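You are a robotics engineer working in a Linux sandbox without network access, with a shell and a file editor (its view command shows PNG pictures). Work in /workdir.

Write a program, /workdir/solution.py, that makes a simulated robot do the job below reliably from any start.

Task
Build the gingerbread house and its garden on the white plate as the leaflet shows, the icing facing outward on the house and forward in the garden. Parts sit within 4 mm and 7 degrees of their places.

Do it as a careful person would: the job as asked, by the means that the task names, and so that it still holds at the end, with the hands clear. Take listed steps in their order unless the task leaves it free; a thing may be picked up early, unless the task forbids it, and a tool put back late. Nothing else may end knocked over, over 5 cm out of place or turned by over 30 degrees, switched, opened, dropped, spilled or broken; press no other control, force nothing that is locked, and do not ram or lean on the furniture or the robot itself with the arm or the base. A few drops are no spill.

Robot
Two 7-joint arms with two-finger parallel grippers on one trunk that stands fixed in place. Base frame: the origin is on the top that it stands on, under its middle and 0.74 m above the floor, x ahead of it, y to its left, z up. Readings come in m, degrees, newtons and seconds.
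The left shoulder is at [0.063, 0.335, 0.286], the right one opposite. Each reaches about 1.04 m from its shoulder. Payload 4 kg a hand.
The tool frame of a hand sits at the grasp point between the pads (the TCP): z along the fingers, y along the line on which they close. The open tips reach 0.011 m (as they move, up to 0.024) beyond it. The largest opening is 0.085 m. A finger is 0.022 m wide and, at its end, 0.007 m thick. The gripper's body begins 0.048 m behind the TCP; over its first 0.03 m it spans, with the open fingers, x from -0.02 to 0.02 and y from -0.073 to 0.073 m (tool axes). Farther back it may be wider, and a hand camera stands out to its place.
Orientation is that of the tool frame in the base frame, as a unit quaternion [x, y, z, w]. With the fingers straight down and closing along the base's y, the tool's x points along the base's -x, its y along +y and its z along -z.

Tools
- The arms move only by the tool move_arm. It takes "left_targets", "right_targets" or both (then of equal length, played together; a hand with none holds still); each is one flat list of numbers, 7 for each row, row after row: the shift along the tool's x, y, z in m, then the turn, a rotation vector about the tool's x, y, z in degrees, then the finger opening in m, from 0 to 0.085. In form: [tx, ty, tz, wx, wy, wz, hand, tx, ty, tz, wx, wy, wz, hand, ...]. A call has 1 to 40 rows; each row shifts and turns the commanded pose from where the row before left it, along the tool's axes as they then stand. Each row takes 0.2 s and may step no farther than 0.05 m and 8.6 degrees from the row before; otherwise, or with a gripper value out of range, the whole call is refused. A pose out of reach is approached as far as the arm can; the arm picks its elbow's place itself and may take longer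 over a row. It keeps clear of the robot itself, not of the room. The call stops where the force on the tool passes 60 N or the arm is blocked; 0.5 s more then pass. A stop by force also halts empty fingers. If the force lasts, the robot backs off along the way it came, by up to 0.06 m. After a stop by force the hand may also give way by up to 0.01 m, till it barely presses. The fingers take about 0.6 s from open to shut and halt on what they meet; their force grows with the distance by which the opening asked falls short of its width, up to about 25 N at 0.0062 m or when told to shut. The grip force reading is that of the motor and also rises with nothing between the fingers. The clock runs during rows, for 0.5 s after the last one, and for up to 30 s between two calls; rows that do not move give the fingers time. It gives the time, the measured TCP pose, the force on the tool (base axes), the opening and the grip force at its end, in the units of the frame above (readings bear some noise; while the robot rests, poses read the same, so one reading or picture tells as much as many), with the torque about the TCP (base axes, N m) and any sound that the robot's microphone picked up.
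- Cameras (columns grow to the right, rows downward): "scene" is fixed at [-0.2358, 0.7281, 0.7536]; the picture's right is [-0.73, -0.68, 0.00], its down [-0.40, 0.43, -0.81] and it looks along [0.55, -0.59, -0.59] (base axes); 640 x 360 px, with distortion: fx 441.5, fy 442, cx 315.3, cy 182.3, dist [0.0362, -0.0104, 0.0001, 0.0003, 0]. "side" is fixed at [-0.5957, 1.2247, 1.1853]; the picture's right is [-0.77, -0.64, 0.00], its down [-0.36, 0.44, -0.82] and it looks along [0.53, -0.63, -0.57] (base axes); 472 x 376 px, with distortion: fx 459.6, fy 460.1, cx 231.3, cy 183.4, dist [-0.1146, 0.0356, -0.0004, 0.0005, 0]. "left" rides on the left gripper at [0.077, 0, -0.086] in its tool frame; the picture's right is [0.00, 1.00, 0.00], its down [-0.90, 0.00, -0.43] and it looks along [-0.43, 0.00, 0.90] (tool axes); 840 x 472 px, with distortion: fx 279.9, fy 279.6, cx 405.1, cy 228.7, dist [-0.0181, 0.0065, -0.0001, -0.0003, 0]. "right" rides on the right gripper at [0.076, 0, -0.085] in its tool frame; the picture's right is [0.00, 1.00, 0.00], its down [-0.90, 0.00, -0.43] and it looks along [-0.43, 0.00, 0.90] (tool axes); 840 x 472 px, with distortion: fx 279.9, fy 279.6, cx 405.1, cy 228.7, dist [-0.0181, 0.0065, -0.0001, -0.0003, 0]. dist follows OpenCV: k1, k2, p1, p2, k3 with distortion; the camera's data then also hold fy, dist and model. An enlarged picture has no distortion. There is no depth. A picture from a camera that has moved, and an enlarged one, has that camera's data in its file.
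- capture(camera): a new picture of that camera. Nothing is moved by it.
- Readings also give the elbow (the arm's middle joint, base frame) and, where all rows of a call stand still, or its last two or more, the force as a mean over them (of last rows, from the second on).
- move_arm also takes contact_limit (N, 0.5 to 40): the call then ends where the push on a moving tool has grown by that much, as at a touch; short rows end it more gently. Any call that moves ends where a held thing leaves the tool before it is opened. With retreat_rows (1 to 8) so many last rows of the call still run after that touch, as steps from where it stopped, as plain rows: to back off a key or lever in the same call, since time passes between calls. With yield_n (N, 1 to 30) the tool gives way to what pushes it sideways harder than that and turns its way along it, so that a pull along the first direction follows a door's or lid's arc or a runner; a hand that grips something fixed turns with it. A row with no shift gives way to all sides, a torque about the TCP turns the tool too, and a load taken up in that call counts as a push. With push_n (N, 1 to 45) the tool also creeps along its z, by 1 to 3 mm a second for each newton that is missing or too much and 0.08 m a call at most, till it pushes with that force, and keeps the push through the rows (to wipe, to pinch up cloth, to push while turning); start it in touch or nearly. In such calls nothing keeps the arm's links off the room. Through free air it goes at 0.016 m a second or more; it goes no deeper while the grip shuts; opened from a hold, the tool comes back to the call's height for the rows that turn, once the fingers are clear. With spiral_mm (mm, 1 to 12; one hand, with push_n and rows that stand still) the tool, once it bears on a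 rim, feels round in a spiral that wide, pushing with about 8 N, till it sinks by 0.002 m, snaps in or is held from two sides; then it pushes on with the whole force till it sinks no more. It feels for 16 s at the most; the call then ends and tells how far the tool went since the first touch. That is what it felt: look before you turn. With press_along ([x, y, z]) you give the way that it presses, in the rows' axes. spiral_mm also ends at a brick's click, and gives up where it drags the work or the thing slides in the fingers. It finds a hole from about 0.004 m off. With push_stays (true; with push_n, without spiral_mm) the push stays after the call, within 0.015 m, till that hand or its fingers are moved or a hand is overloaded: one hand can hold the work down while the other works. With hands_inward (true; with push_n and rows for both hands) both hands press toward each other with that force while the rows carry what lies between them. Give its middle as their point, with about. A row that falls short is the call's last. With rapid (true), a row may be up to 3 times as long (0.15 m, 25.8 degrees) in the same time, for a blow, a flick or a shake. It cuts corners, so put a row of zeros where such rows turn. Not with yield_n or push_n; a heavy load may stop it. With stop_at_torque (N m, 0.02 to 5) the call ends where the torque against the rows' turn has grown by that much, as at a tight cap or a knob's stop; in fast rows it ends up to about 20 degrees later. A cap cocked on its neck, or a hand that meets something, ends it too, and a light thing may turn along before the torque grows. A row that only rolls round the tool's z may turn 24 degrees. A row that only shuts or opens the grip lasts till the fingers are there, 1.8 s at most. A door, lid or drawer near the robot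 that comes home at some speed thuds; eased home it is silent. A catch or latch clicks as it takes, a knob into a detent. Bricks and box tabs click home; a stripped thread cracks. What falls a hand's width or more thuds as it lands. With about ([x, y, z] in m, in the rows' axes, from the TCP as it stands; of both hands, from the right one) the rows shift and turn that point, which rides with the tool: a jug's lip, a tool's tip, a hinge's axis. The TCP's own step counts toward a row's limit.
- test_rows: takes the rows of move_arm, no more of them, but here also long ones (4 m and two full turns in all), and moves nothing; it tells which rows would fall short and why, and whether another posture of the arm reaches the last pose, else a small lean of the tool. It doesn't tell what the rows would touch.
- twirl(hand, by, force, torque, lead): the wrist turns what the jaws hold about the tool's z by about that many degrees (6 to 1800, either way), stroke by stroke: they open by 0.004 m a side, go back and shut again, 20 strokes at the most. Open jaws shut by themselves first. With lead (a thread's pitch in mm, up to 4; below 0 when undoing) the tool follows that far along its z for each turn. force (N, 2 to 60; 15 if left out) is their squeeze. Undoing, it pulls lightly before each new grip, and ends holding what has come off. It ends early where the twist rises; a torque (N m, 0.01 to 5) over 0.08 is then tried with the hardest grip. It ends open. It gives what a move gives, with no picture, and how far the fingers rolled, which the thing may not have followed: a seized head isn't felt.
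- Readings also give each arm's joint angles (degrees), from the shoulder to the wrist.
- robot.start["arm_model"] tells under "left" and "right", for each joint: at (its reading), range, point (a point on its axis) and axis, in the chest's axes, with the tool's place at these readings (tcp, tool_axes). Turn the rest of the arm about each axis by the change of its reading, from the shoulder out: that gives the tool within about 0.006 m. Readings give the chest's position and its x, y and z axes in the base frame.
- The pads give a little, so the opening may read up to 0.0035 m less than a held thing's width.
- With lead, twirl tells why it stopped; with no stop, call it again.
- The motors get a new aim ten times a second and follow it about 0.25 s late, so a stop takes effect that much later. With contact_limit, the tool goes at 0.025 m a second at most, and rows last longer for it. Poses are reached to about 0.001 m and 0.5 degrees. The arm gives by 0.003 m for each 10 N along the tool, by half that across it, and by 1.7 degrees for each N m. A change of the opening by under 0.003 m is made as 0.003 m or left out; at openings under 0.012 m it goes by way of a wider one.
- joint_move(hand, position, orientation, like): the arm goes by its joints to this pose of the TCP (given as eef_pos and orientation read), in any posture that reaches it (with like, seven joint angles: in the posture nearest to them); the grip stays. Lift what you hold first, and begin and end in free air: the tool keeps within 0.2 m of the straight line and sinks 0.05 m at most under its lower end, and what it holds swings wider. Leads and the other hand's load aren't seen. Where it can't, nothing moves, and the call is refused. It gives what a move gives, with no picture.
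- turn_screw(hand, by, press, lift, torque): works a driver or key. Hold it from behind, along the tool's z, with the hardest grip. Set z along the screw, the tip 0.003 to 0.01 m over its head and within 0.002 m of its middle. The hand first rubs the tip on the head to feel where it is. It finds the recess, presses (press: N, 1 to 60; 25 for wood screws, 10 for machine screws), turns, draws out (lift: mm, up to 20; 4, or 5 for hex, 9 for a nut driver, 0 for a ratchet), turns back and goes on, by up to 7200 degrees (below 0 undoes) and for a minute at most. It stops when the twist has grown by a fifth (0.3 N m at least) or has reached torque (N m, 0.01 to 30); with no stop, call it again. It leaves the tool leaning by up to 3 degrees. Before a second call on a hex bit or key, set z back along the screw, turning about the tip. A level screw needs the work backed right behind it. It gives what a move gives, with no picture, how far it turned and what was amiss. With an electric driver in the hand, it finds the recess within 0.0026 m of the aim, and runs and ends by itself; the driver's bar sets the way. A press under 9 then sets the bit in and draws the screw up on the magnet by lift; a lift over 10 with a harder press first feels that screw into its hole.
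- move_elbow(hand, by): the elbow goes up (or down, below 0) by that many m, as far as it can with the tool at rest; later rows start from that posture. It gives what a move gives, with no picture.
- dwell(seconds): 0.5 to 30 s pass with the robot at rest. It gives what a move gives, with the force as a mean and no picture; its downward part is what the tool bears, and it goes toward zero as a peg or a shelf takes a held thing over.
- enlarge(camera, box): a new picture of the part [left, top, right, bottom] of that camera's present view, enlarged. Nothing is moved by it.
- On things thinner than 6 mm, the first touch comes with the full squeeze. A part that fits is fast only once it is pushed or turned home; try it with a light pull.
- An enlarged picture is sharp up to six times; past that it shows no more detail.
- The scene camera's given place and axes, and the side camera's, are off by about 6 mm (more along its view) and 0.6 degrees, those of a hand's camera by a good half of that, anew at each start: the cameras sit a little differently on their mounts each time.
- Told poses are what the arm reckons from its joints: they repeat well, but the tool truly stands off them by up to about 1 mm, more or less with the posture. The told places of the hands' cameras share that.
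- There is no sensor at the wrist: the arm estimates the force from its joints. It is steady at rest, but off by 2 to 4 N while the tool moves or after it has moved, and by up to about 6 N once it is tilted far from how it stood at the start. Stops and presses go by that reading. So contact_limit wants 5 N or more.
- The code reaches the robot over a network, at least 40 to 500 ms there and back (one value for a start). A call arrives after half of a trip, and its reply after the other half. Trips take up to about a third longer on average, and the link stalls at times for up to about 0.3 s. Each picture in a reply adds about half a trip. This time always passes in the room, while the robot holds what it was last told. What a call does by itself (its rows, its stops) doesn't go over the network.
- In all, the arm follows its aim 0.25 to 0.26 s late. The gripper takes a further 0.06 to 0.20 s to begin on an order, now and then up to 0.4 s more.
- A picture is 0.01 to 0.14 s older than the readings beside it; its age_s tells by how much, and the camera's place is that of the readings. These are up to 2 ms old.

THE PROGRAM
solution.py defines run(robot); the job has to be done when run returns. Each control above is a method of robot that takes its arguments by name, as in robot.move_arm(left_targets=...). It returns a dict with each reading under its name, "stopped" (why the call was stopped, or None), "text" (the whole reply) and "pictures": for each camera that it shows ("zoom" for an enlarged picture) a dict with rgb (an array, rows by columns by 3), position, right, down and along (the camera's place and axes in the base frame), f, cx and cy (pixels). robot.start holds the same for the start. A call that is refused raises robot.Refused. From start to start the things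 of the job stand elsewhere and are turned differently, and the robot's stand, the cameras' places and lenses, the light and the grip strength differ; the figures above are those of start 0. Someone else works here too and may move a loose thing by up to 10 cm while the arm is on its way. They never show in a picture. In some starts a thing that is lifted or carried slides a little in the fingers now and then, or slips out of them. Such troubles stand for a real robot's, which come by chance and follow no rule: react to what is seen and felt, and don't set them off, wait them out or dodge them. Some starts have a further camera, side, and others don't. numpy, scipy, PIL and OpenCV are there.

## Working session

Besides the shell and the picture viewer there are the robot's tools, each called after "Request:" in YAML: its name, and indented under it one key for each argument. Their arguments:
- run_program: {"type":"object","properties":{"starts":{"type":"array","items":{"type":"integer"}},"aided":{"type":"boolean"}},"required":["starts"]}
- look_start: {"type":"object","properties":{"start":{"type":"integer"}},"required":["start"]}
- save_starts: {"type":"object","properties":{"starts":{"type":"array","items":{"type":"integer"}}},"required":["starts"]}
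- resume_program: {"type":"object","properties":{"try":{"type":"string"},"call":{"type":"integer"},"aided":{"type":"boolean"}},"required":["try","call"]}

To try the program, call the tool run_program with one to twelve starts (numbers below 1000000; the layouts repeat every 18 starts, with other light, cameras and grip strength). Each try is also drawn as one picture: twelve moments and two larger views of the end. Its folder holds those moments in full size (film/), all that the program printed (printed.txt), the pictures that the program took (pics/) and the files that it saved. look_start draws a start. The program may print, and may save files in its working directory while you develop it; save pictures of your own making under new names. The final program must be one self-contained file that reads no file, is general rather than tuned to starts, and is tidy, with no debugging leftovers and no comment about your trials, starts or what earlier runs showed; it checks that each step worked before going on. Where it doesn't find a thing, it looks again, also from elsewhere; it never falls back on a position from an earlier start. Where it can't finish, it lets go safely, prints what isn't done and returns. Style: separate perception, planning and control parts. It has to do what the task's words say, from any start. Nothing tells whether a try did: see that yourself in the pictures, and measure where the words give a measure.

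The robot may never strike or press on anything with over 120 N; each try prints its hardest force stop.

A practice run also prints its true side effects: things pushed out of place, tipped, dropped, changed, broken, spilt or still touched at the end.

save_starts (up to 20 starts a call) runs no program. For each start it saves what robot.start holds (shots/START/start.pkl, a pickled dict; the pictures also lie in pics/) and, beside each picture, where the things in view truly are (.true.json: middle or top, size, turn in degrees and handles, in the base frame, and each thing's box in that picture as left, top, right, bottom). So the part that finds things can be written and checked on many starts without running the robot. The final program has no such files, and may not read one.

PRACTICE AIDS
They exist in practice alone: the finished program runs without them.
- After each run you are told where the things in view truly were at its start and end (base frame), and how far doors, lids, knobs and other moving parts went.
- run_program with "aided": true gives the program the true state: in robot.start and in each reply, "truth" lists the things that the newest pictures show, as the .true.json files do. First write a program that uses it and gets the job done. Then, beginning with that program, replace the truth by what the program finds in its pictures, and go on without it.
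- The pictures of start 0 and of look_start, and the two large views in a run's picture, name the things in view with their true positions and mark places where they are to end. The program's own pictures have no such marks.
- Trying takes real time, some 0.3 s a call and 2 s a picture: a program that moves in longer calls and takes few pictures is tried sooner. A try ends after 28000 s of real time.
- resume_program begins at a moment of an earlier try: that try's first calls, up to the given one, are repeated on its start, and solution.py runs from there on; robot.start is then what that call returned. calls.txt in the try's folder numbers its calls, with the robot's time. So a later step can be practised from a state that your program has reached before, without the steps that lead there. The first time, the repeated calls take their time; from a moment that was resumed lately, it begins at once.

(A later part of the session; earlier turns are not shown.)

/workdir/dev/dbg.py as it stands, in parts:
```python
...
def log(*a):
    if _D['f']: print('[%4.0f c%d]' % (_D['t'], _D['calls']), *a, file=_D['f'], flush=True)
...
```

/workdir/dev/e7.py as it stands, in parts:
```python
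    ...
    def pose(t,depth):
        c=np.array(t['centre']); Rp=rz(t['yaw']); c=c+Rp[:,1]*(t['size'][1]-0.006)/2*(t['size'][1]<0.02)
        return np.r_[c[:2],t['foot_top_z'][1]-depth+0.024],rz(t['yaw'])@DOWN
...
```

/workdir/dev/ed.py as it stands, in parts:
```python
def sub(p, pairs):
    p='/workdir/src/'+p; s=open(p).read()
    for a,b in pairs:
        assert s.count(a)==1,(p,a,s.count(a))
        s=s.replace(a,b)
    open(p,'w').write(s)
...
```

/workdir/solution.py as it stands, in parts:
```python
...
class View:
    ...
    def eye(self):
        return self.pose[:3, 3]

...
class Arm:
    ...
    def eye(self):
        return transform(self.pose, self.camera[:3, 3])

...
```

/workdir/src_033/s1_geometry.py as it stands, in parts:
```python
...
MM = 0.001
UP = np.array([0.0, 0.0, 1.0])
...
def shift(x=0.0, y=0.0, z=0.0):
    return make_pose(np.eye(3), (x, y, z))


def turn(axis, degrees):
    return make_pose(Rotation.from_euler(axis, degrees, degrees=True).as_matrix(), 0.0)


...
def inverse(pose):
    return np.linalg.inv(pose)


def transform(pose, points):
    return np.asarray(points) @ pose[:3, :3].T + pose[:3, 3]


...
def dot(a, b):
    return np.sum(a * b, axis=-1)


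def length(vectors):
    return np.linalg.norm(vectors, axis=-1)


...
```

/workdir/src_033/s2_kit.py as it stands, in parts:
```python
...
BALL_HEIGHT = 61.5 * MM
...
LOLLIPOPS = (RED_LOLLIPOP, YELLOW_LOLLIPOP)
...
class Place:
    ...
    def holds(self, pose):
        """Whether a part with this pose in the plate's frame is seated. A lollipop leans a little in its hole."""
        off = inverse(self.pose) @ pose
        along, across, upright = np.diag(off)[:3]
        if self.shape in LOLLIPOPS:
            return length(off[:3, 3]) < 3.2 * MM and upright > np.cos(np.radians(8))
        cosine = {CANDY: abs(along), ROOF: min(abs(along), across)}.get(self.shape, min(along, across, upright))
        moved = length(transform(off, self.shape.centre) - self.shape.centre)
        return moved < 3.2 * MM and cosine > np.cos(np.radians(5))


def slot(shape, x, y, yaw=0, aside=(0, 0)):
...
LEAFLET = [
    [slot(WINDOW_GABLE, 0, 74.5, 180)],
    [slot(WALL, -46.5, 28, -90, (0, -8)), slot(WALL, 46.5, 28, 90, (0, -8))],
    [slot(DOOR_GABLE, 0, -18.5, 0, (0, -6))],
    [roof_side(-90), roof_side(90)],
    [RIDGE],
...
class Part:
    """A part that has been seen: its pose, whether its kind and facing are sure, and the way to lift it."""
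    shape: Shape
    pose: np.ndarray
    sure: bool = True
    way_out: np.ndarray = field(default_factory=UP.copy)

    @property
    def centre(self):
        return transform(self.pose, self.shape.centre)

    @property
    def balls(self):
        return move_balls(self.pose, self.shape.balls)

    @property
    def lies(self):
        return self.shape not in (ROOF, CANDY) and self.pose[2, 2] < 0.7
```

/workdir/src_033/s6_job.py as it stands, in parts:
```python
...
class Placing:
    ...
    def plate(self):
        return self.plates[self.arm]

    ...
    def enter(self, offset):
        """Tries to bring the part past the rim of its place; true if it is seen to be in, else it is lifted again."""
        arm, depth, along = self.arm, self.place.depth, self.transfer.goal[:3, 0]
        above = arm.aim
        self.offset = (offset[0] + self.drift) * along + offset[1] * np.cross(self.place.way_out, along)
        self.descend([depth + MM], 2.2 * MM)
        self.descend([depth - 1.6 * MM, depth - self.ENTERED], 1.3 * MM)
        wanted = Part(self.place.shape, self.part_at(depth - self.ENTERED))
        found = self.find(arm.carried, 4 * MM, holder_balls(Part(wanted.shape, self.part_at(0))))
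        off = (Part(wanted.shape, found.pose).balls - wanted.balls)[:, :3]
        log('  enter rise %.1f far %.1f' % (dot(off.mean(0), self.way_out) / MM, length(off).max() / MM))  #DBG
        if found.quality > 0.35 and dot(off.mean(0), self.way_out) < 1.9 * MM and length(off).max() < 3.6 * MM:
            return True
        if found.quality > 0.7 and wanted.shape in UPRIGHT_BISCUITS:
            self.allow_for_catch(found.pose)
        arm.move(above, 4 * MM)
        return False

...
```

View /workdir/v/a.png

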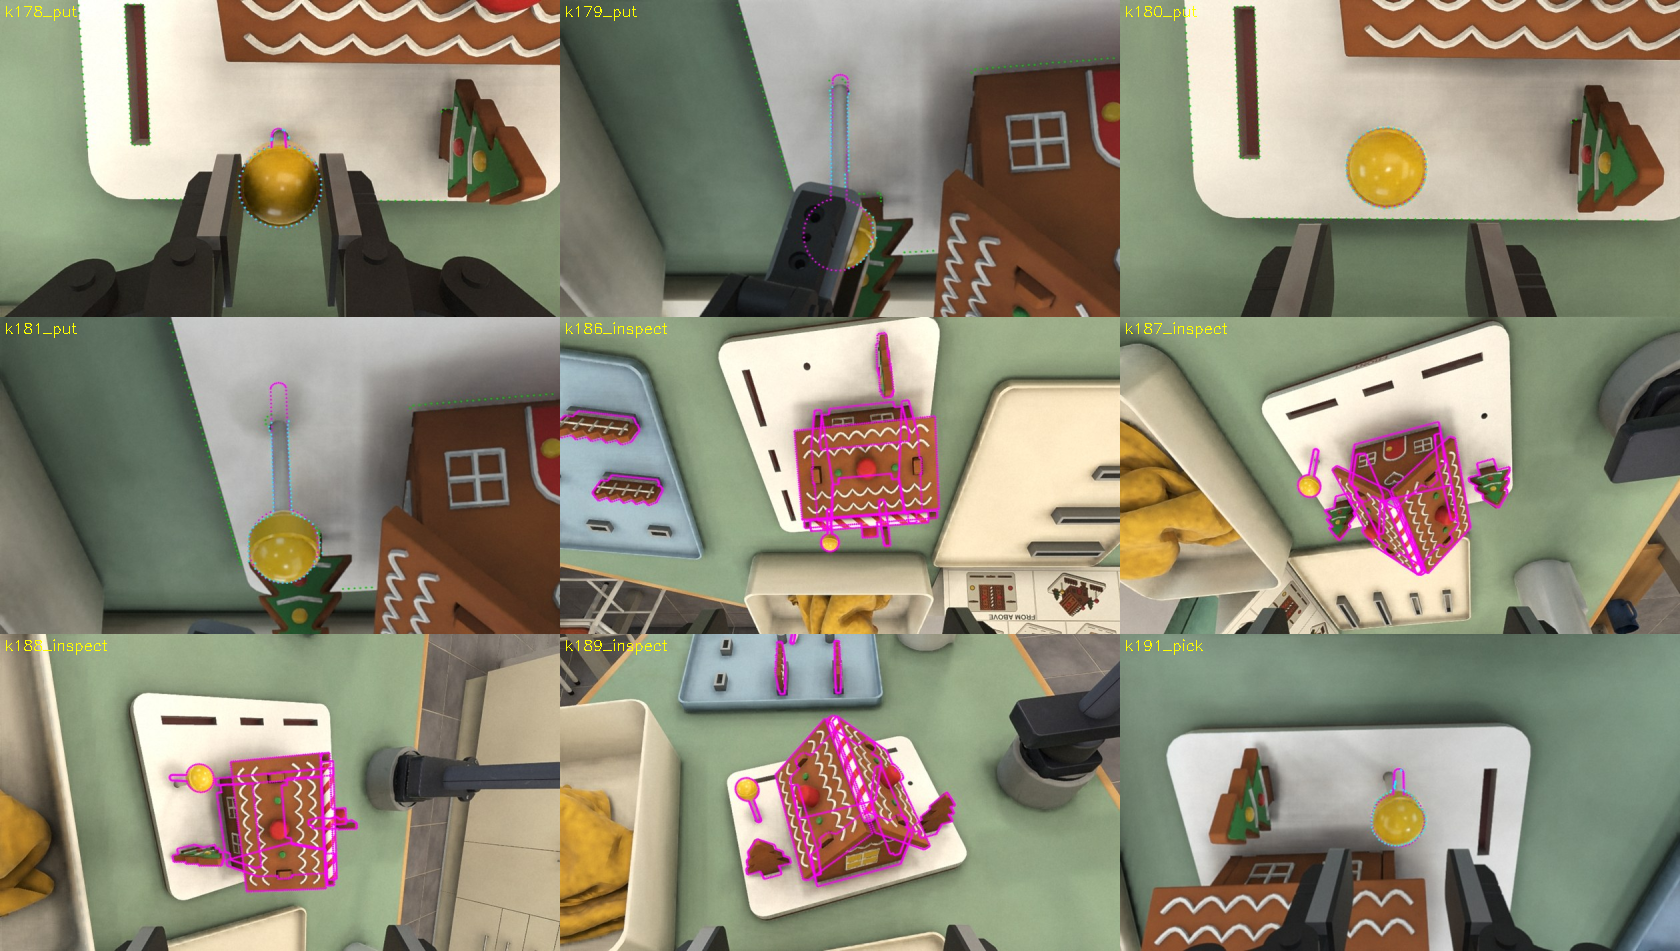

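```bash
cd /workdir && cat > dev/entries.py <<'EOF'
import glob,re,sys,numpy as np
foot={'window gable':50,'door gable':50,'side wall':34,'tree':10,'fence':28,'gingerbread man':15}
rows=[]
for f in sorted(sum((glob.glob('/workdir/runs/%s_*/log.txt'%p) for p in sys.argv[1:]),[])):
    L=[l for l in open(f) if '> k' not in l and 'plate q' not in l]; name=None
    for i,l in enumerate(L):
        m=re.search(r'== (.*) by',l)
        if m: name=m.group(1)
        m=re.search(r'enter rise (\S+) far (\S+)',l)
        if m and name in foot:
            v=np.array(re.search(r'from seat \[(.*)\]',L[i-1]).group(1).split(),float); q=float(re.search(r'part q (\S+)',L[i-1]).group(1))
            acc=' h ' in L[i+1]
            fin=None
            if acc:
                for k in L[i+1:i+6]:
                    mm=re.search(r'from seat \[(.*)\]',k)
                    if mm: fin=np.array(mm.group(1).split(),float); break
            top=v[2]+foot[name]*abs(np.sin(np.radians(v[4])))
            rows.append((top,f.split('/')[-2],name,q,v,float(m.group(1)),float(m.group(2)),acc,fin))
rows.sort(key=lambda r:-r[0])
for r in rows:
    bad=r[8] is not None and r[8][2]>3
    if r[0]>8.9 or bad or not r[7]: print('%.1f %s %-16s q%.2f x%5.1f z%5.1f ry%5.1f rise%4.1f far%4.1f %s %s'%(r[0],r[1][-3:],r[2],r[3],r[4][0],r[4][2],r[4][4],r[5],r[6],'ACC' if r[7] else 'rej','BAD' if bad else ''))
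print(len(rows),sum(r[7] for r in rows))
EOF
python3 dev/entries.py 033
```

```text
12.6 111 door gable       q0.92 x  5.5 z  9.4 ry -3.7 rise 1.4 far 7.1 rej 
12.5 112 tree             q0.81 x -1.7 z 12.3 ry  1.1 rise 4.5 far 5.4 rej 
12.3 111 door gable       q0.90 x -5.0 z  9.1 ry  3.7 rise 1.2 far 6.6 rej 
12.1 118 tree             q0.85 x  0.8 z 12.1 ry  0.1 rise 4.3 far 4.6 rej 
12.1 118 gingerbread man  q0.89 x  0.6 z 12.0 ry -0.4 rise 4.0 far 4.1 rej 
12.1 118 tree             q0.79 x  1.3 z 12.0 ry -0.3 rise 4.1 far 4.4 rej 
12.0 118 tree             q0.90 x  0.1 z 12.0 ry  0.0 rise 4.0 far 4.0 rej 
12.0 117 tree             q0.84 x -1.1 z 11.9 ry  0.7 rise 4.1 far 4.5 rej 
11.8 109 tree             q0.79 x -0.8 z 11.8 ry  0.4 rise 3.8 far 4.1 rej 
11.8 116 gingerbread man  q0.85 x  0.8 z 11.6 ry -0.7 rise 3.7 far 4.0 rej 
11.8 119 window gable     q0.94 x  2.4 z 10.5 ry -1.4 rise 2.6 far 4.4 rej 
11.6 119 tree             q0.85 x -0.9 z 11.4 ry  1.0 rise 3.7 far 4.1 rej 
11.5 112 door gable       q0.91 x -2.4 z 10.3 ry  1.4 rise 2.2 far 4.2 rej 
11.5 112 door gable       q0.93 x  1.4 z 10.7 ry -1.0 rise 2.8 far 4.0 rej 
11.5 118 window gable     q0.96 x  3.4 z  9.9 ry -1.9 rise 1.9 far 4.7 rej 
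11.5 119 tree             q0.81 x  0.9 z 11.4 ry -0.3 rise 3.5 far 3.9 rej 
11.5 115 side wall        q0.92 x -3.9 z  8.5 ry  5.0 rise 0.3 far 4.8 rej 
11.4 110 gingerbread man  q0.78 x -1.0 z 11.2 ry  0.9 rise 3.4 far 3.8 rej 
11.4 115 side wall        q0.92 x  2.9 z  8.7 ry -4.5 rise 0.4 far 4.1 rej 
11.4 112 door gable       q0.91 x  5.8 z  8.3 ry -3.5 rise 0.4 far 6.4 rej 
11.3 110 side wall        q0.94 x  1.1 z 10.9 ry -0.8 rise 2.9 far 3.7 rej 
11.3 113 side wall        q0.90 x -0.9 z 10.8 ry  0.9 rise 2.9 far 3.6 rej 
11.3 112 door gable       q0.90 x -5.2 z  8.4 ry  3.4 rise 0.4 far 6.2 rej 
11.3 117 door gable       q0.90 x  3.8 z  9.3 ry -2.3 rise 1.2 far 4.9 rej 
11.3 111 door gable       q0.88 x  5.7 z  8.4 ry -3.3 rise 0.3 far 6.4 rej 
11.3 120 door gable       q0.88 x -5.8 z  8.1 ry  3.6 rise 0.2 far 6.3 rej 
11.2 116 side wall        q0.93 x -1.0 z 10.7 ry  0.9 rise 3.1 far 3.8 rej 
11.2 116 window gable     q0.95 x  1.3 z 10.5 ry -0.8 rise 2.4 far 3.5 rej 
11.2 120 door gable       q0.92 x  5.5 z  8.2 ry -3.4 rise-0.0 far 6.1 rej 
11.1 114 door gable       q0.92 x  2.5 z  9.9 ry -1.4 rise 2.1 far 4.2 rej 
11.1 117 door gable       q0.87 x  3.6 z  8.9 ry -2.5 rise 1.2 far 4.8 rej 
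11.1 120 door gable       q0.87 x -2.2 z 10.0 ry  1.3 rise 2.1 far 3.9 rej 
11.1 119 fence            q0.86 x -1.2 z  9.0 ry  4.1 rise 1.0 far 3.6 ACC BAD
11.1 115 window gable     q0.82 x -0.4 z 11.0 ry  0.0 rise 3.3 far 3.4 rej 
11.1 113 side wall        q0.91 x -2.5 z  8.8 ry  3.8 rise 0.9 far 3.9 rej 
11.0 116 fence            q0.81 x -1.0 z  9.0 ry  4.1 rise 1.0 far 3.6 ACC BAD
11.0 117 window gable     q0.84 x -0.7 z 11.0 ry -0.0 rise 3.2 far 3.4 rej 
11.0 111 side wall        q0.91 x -2.6 z  8.9 ry  3.5 rise 0.7 far 3.5 ACC BAD
11.0 120 door gable       q0.95 x  1.7 z 10.4 ry -0.7 rise 2.4 far 3.4 rej 
11.0 117 side wall        q0.91 x -0.5 z 10.8 ry  0.3 rise 2.7 far 3.0 rej 
10.9 113 window gable     q0.92 x -0.9 z 10.5 ry  0.5 rise 2.6 far 3.2 rej 
10.9 110 window gable     q0.84 x -0.6 z 10.9 ry -0.0 rise 3.1 far 3.3 rej 
10.9 113 window gable     q0.89 x -0.3 z 10.9 ry -0.0 rise 3.0 far 3.1 rej 
10.9 119 fence            q0.85 x  1.7 z  8.5 ry -4.9 rise 0.5 far 3.5 ACC BAD
10.9 117 door gable       q0.92 x -4.1 z  8.2 ry  3.0 rise 0.4 far 4.9 rej 
10.8 113 window gable     q0.91 x -0.7 z 10.4 ry  0.5 rise 2.3 far 2.8 rej 
10.8 120 door gable       q0.89 x  2.6 z  9.5 ry -1.5 rise 1.6 far 4.1 rej 
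10.7 112 fence            q0.91 x  0.5 z 10.4 ry -0.7 rise 2.3 far 2.8 rej 
10.7 115 fence            q0.84 x  0.7 z 10.3 ry -1.0 rise 2.2 far 2.9 rej 
10.6 120 door gable       q0.93 x -0.6 z 10.4 ry  0.2 rise 2.3 far 2.6 rej 
10.5 117 fence            q0.85 x  2.0 z  8.2 ry -4.8 rise 0.5 far 3.4 ACC BAD
10.4 117 door gable       q0.92 x -1.3 z  9.7 ry  0.8 rise 1.8 far 3.4 ACC BAD
10.3 113 tree             q0.87 x -0.9 z 10.2 ry  0.8 rise 2.0 far 2.8 rej 
10.2 111 fence            q0.92 x -0.1 z 10.2 ry -0.0 rise 2.2 far 2.3 rej 
10.1 114 door gable       q0.96 x -0.5 z  9.5 ry  0.7 rise 1.6 far 2.2 ACC 
162 114
```

```bash
cd /workdir && grep -n "def refit_built" -A22 src/s3_perception.py src/s4_planning.py; grep -n "def holder_balls" -A14 src/*.py; grep -n "^def fit" -A50 src/s3_perception.py | head -90
```

```text
src/s3_perception.py:365:def refit_built(place, pose, plate, views, others):
src/s3_perception.py-366-    """Fits a part that was last seen at a pose on the plate. That it has not moved gets the benefit of the doubt."""
src/s3_perception.py-367-    unmoved = refit(Part(place.shape, plate @ pose), views, others, 1.5 * MM, leeway(0.5, 0.5, 0.3, 0.5, 0.5, 0.5))
src/s3_perception.py-368-    if unmoved.quality > 0.8:
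src/s3_perception.py-369-        return unmoved
src/s3_perception.py-370-    moved = best_of(refit(Part(place.shape, plate @ guess), views, others, 4 * MM, leeway(3, 3, 3, 3, 3, 3))
src/s3_perception.py-371-                    for guess in (pose, place.pose))
src/s3_perception.py-372-    return moved if moved.quality > unmoved.quality + 0.15 else unmoved
src/s3_perception.py-373-
src/s3_perception.py-374-
src/s3_perception.py-375-def face_colours(part, views, others, side):
src/s3_perception.py-376-    """The shares of a biscuit's face that are decorated, red and yellow; None if no view shows it well."""
src/s3_perception.py-377-    points = transform(part.pose, part.shape.solids[0].face(3.5 * MM, 1.5 * MM) + [0, side * SKIN, 0])
src/s3_perception.py-378-    samples = []
src/s3_perception.py-379-    for view in views:
src/s3_perception.py-380-        seen = view.among(others, holder_balls(part) + [0, 0, 0, MM]).shows(points)
src/s3_perception.py-381-        if seen.mean() > 0.45 and angle_between(view.eye - part.centre, side * part.pose[:3, 1]) < 72:
src/s3_perception.py-382-            white, red, yellow, green = (view.sample(view.maps[name], points[None, seen])
src/s3_perception.py-383-                                         for name in ("white", "red", "yellow", "green"))
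src/s3_perception.py-384-            iced = (white > 1.35 * np.percentile(white, 30) + 12) | (np.max([red, yellow, green], axis=0) > 0.6)
src/s3_perception.py-385-            samples.append([iced.mean(), np.mean(red > 0.6), np.mean(yellow > 0.6)])
src/s3_perception.py-386-    return np.mean(samples, axis=0) if samples else None
src/s3_perception.py-387-
src/s3_perception.py:350:def holder_balls(part):
src/s3_perception.py-351-    """The holder or the slot that an upright part stands in."""
src/s3_perception.py-352-    if part.lies or part.shape in (ROOF, CANDY, PLATE):
src/s3_perception.py-353-        return NO_BALLS
src/s3_perception.py-354-    end, side = part.shape.foot + 1.5 * MM, 4.5 * MM
src/s3_perception.py-355-    points = grid(span(-end, end, 4 * MM), [-side, side], [3 * MM, HOLDER_HEIGHT - 3 * MM])
src/s3_perception.py-356-    return move_balls(part.pose, as_balls(points, 3 * MM))
src/s3_perception.py-357-
src/s3_perception.py-358-
src/s3_perception.py-359-def refit(part, views, others, reach=6 * MM, spread=AT_REST, frame=None):
src/s3_perception.py-360-    """Fits a part that is at rest near its known pose."""
src/s3_perception.py-361-    views = [view.among(others, holder_balls(part)) for view in views]
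src/s3_perception.py-362-    return fit(part.shape, part.pose, views, spread, reach, frame)
src/s3_perception.py-363-
src/s3_perception.py-364-
193:def fit(shape, guess, views, spread, reach, frame=None):
194-    """Fits a shape's pose to the views. The spread is about the frame: by default level, at its centre."""
195-    frame = shift(*transform(guess, shape.centre)) if frame is None else frame
196-    local, step = inverse(frame) @ guess, np.zeros(6)
197-    for window in narrowing(reach):
198-        traces = [trace(view, shape, frame @ nudge(step) @ local, window) for view in views]
199-        jacobians = [levers(edges, frame @ shift(*step[:3])) for edges in traces]
200-        step += robust_step(traces, jacobians, step, spread, window)
201-    return Fit(frame @ nudge(step) @ local, traces)
202-
203-
204-def best_of(fits):
205-    return max(fits, key=lambda found: found.quality)
206-
207-
208-def adjust(views, parts, part_spread, stand_spread, mount_spread=leeway(0, 0, 0, 0, 0, 0)):
209-    """Moves one camera's views and the parts until they agree; gives the error of its mount and the quality."""
210-    spread = np.r_[mount_spread, np.tile(stand_spread, len(views)), np.tile(part_spread, len(parts))]
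211-    steps, unknowns = np.zeros((len(spread) // 6, 6)), np.eye(len(spread) // 6)
212-    stands, guesses = [view.pose for view in views], [(shift(*part.centre), part.pose) for part in parts]
213-    for window in np.r_[narrowing(8 * MM), 0.8 * MM]:
214-        traces, jacobians = [], []
215-        for (i, view), (j, part) in itertools.product(enumerate(views, 1), enumerate(parts, 1 + len(views))):
216-            among = view.among([other for other in parts if other is not part], holder_balls(part))
217-            traces.append(trace(among, part.shape, part.pose, window))
218-            jacobians.append(np.kron(unknowns[j], levers(traces[-1], shift(*part.centre)))
219-                             - np.kron(unknowns[0] + unknowns[i], levers(traces[-1], view.pose)))
220-        steps += robust_step(traces, jacobians, steps.ravel(), spread, window).reshape(-1, 6)
221-        for view, stand, step in zip(views, stands, steps[1:]):
222-            view.pose = stand @ nudge(steps[0] + step)
223-        for part, (frame, guess), step in zip(parts, guesses, steps[1 + len(views):]):
224-            part.pose = frame @ nudge(step) @ inverse(frame) @ guess
225-    return nudge(steps[0]), Fit(None, traces).quality
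226-
227-
228-def calibrate(views, pose):
229-    """From a hand camera's views of the plate: the error of its mount, the plate's pose and the quality."""
230-    plate, stand_spread = Part(PLATE, pose), leeway(0.3, 0.3, 0.3, 0.05, 0.05, 0.05)
231-    error, quality = adjust(views, [plate], leeway(20, 20, 0.6, 0.05, 0.05, 10), stand_spread,
232-                            leeway(4, 4, 5, 0.4, 0.4, 0.4))
233-    return error, plate.pose, quality
234-
235-
236-# ---- Searching for things ----
237-
238-def find_plate(view, around, built):
239-    """The plate's pose from its pattern of dark slots, within 0.4 m of a point and with what is built on it."""
240-    pitch = 2.5 * MM
241-    xs, ys = (middle + np.arange(-160, 161) * pitch for middle in around[:2])
242-    above = view.sample(view.maps["white"], grid(xs, ys, [PLATE_TOP]).reshape(len(xs), len(ys), 3))
243-    above = cv2.GaussianBlur(np.log(np.nan_to_num(above, nan=np.nanmedian(above)) + 20), (0, 0), 0.8)
```

```bash
cd /workdir/dev && python3 - <<'EOF'
from ed import *
sub('s6_job.py',[("""        off = (Part(wanted.shape, found.pose).balls - wanted.balls)[:, :3]
        log('  enter rise %.1f far %.1f' % (dot(off.mean(0), self.way_out) / MM, length(off).max() / MM))  #DBG
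        if found.quality > 0.35 and dot(off.mean(0), self.way_out) < 1.9 * MM and length(off).max() < 3.6 * MM:
            return True
""","""        seen = Part(wanted.shape, found.pose)
        too_high = dot(seen.foot_ends - wanted.foot_ends, self.way_out).max()
        astray = length((seen.balls - wanted.balls)[:, :3]).max()
        log('  enter rise %.1f far %.1f' % (too_high / MM, astray / MM))  #DBG
        if found.quality > 0.35 and too_high < 1.9 * MM and astray < 3.6 * MM:
            return True
""")])
sub('s2_kit.py',[("""    @property
    def lies(self):""","""    @property
    def foot_ends(self):
        return transform(self.pose, np.array([(-1, 0, 0), (1, 0, 0)]) * self.shape.foot)

    @property
    def lies(self):"""),
("""        \"\"\"Whether a part with this pose in the plate's frame is seated. A lollipop leans a little in its hole.\"\"\"
        off = inverse(self.pose) @ pose
        along, across, upright = np.diag(off)[:3]
        if self.shape in LOLLIPOPS:
            return length(off[:3, 3]) < 3.2 * MM and upright > np.cos(np.radians(8))
""","""        \"\"\"Whether a part with this pose in the plate's frame is seated.

        A lollipop leans a little in its hole. It is judged by its ball, as its stick is as white as the plate.
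        \"\"\"
        off = inverse(self.pose) @ pose
        if self.shape in LOLLIPOPS:
            moved = transform(off, BALL_HEIGHT * UP) - BALL_HEIGHT * UP
            return length(moved[:2]) < 7 * MM and abs(moved[2]) < 3.2 * MM
        along, across, upright = np.diag(off)[:3]
""")])
EOF
cd /workdir && grep -n "def length" -A3 src/s1_geometry.py && grep -n "def transform" -A4 src/s1_geometry.py && grep -n "def dot" -A3 src/s1_geometry.py && python3 dev/build.py && python3 -c "
import solution as s, numpy as np
p=s.LEAFLET[6][0]
print(p.holds(p.pose), p.holds(p.pose@s.turn('x',5)), p.holds(p.pose@s.turn('x',8)), p.holds(p.pose@s.shift(z=0.005)))
print(s.Part(s.FENCE,np.eye(4)).foot_ends, s.Part(s.ROOF,np.eye(4)).foot_ends)
" && grep -h "enter rise" -B1 runs/033_*/log.txt | wc -l; python3 - <<'EOF'
import glob,re,numpy as np,collections
d=collections.defaultdict(list)
for f in sorted(glob.glob('/workdir/runs/033_*/log.txt')):
    L=[l for l in open(f) if '> k' not in l and 'plate q' not in l]
    for i,l in enumerate(L):
        m=re.search(r'== (.*) by',l)
        if m: name=m.group(1)
        m=re.search(r'enter rise (\S+) far (\S+)',l)
        if m and (name in('roof','candy stick') or 'lolli' in name):
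            d[name].append((float(m.group(1)),float(m.group(2))))
for k,v in d.items(): print(k,v)
EOF
```

```text
80:def length(vectors):
81-    return np.linalg.norm(vectors, axis=-1)
82-
83-
68:def transform(pose, points):
69-    return np.asarray(points) @ pose[:3, :3].T + pose[:3, 3]
70-
71-
72-def unit(vectors):
76:def dot(a, b):
77-    return np.sum(a * b, axis=-1)
78-
79-
2156 lines
True True False False
[[-0.03  0.    0.  ]
 [ 0.03  0.    0.  ]] [[0. 0. 0.]
 [0. 0. 0.]]
671
roof [(-0.3, 2.3), (0.1, 1.6), (-0.0, 0.6), (-0.1, 2.3), (-0.2, 1.3), (-2.0, 3.9), (-1.6, 3.4), (-0.3, 1.1), (0.2, 1.3), (0.5, 1.4), (-0.1, 2.1), (-0.6, 2.1), (0.5, 1.7), (0.1, 1.0), (-0.4, 1.5), (0.7, 0.8), (0.3, 1.1), (0.5, 3.1), (0.3, 1.6), (0.2, 1.6), (-0.3, 1.5), (-0.4, 1.5), (0.1, 1.1), (-0.5, 0.6), (0.0, 1.5)]
candy stick [(0.4, 1.0), (-0.1, 0.8), (-0.2, 0.6), (0.1, 0.7), (-0.0, 0.4), (-0.8, 1.3), (0.2, 0.5), (0.0, 0.3), (-0.3, 0.3), (-0.2, 0.7), (0.2, 0.6), (-0.7, 1.1)]
yellow lollipop [(-0.3, 0.6), (-0.4, 0.8), (-0.1, 0.8), (-0.9, 1.1), (-0.4, 0.8), (-0.4, 1.1), (-0.3, 2.3), (-0.6, 0.8), (-0.3, 0.5), (-0.2, 0.3), (0.3, 0.4), (-0.3, 0.5), (-0.6, 0.7)]
red lollipop [(-0.4, 1.0), (-0.2, 1.0), (-0.0, 0.7), (-0.2, 0.5), (-0.8, 1.0), (0.3, 0.7), (-0.0, 0.3), (-0.2, 0.3), (-0.0, 0.4), (-0.8, 0.8), (-0.7, 0.9), (0.0, 0.6)]
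```

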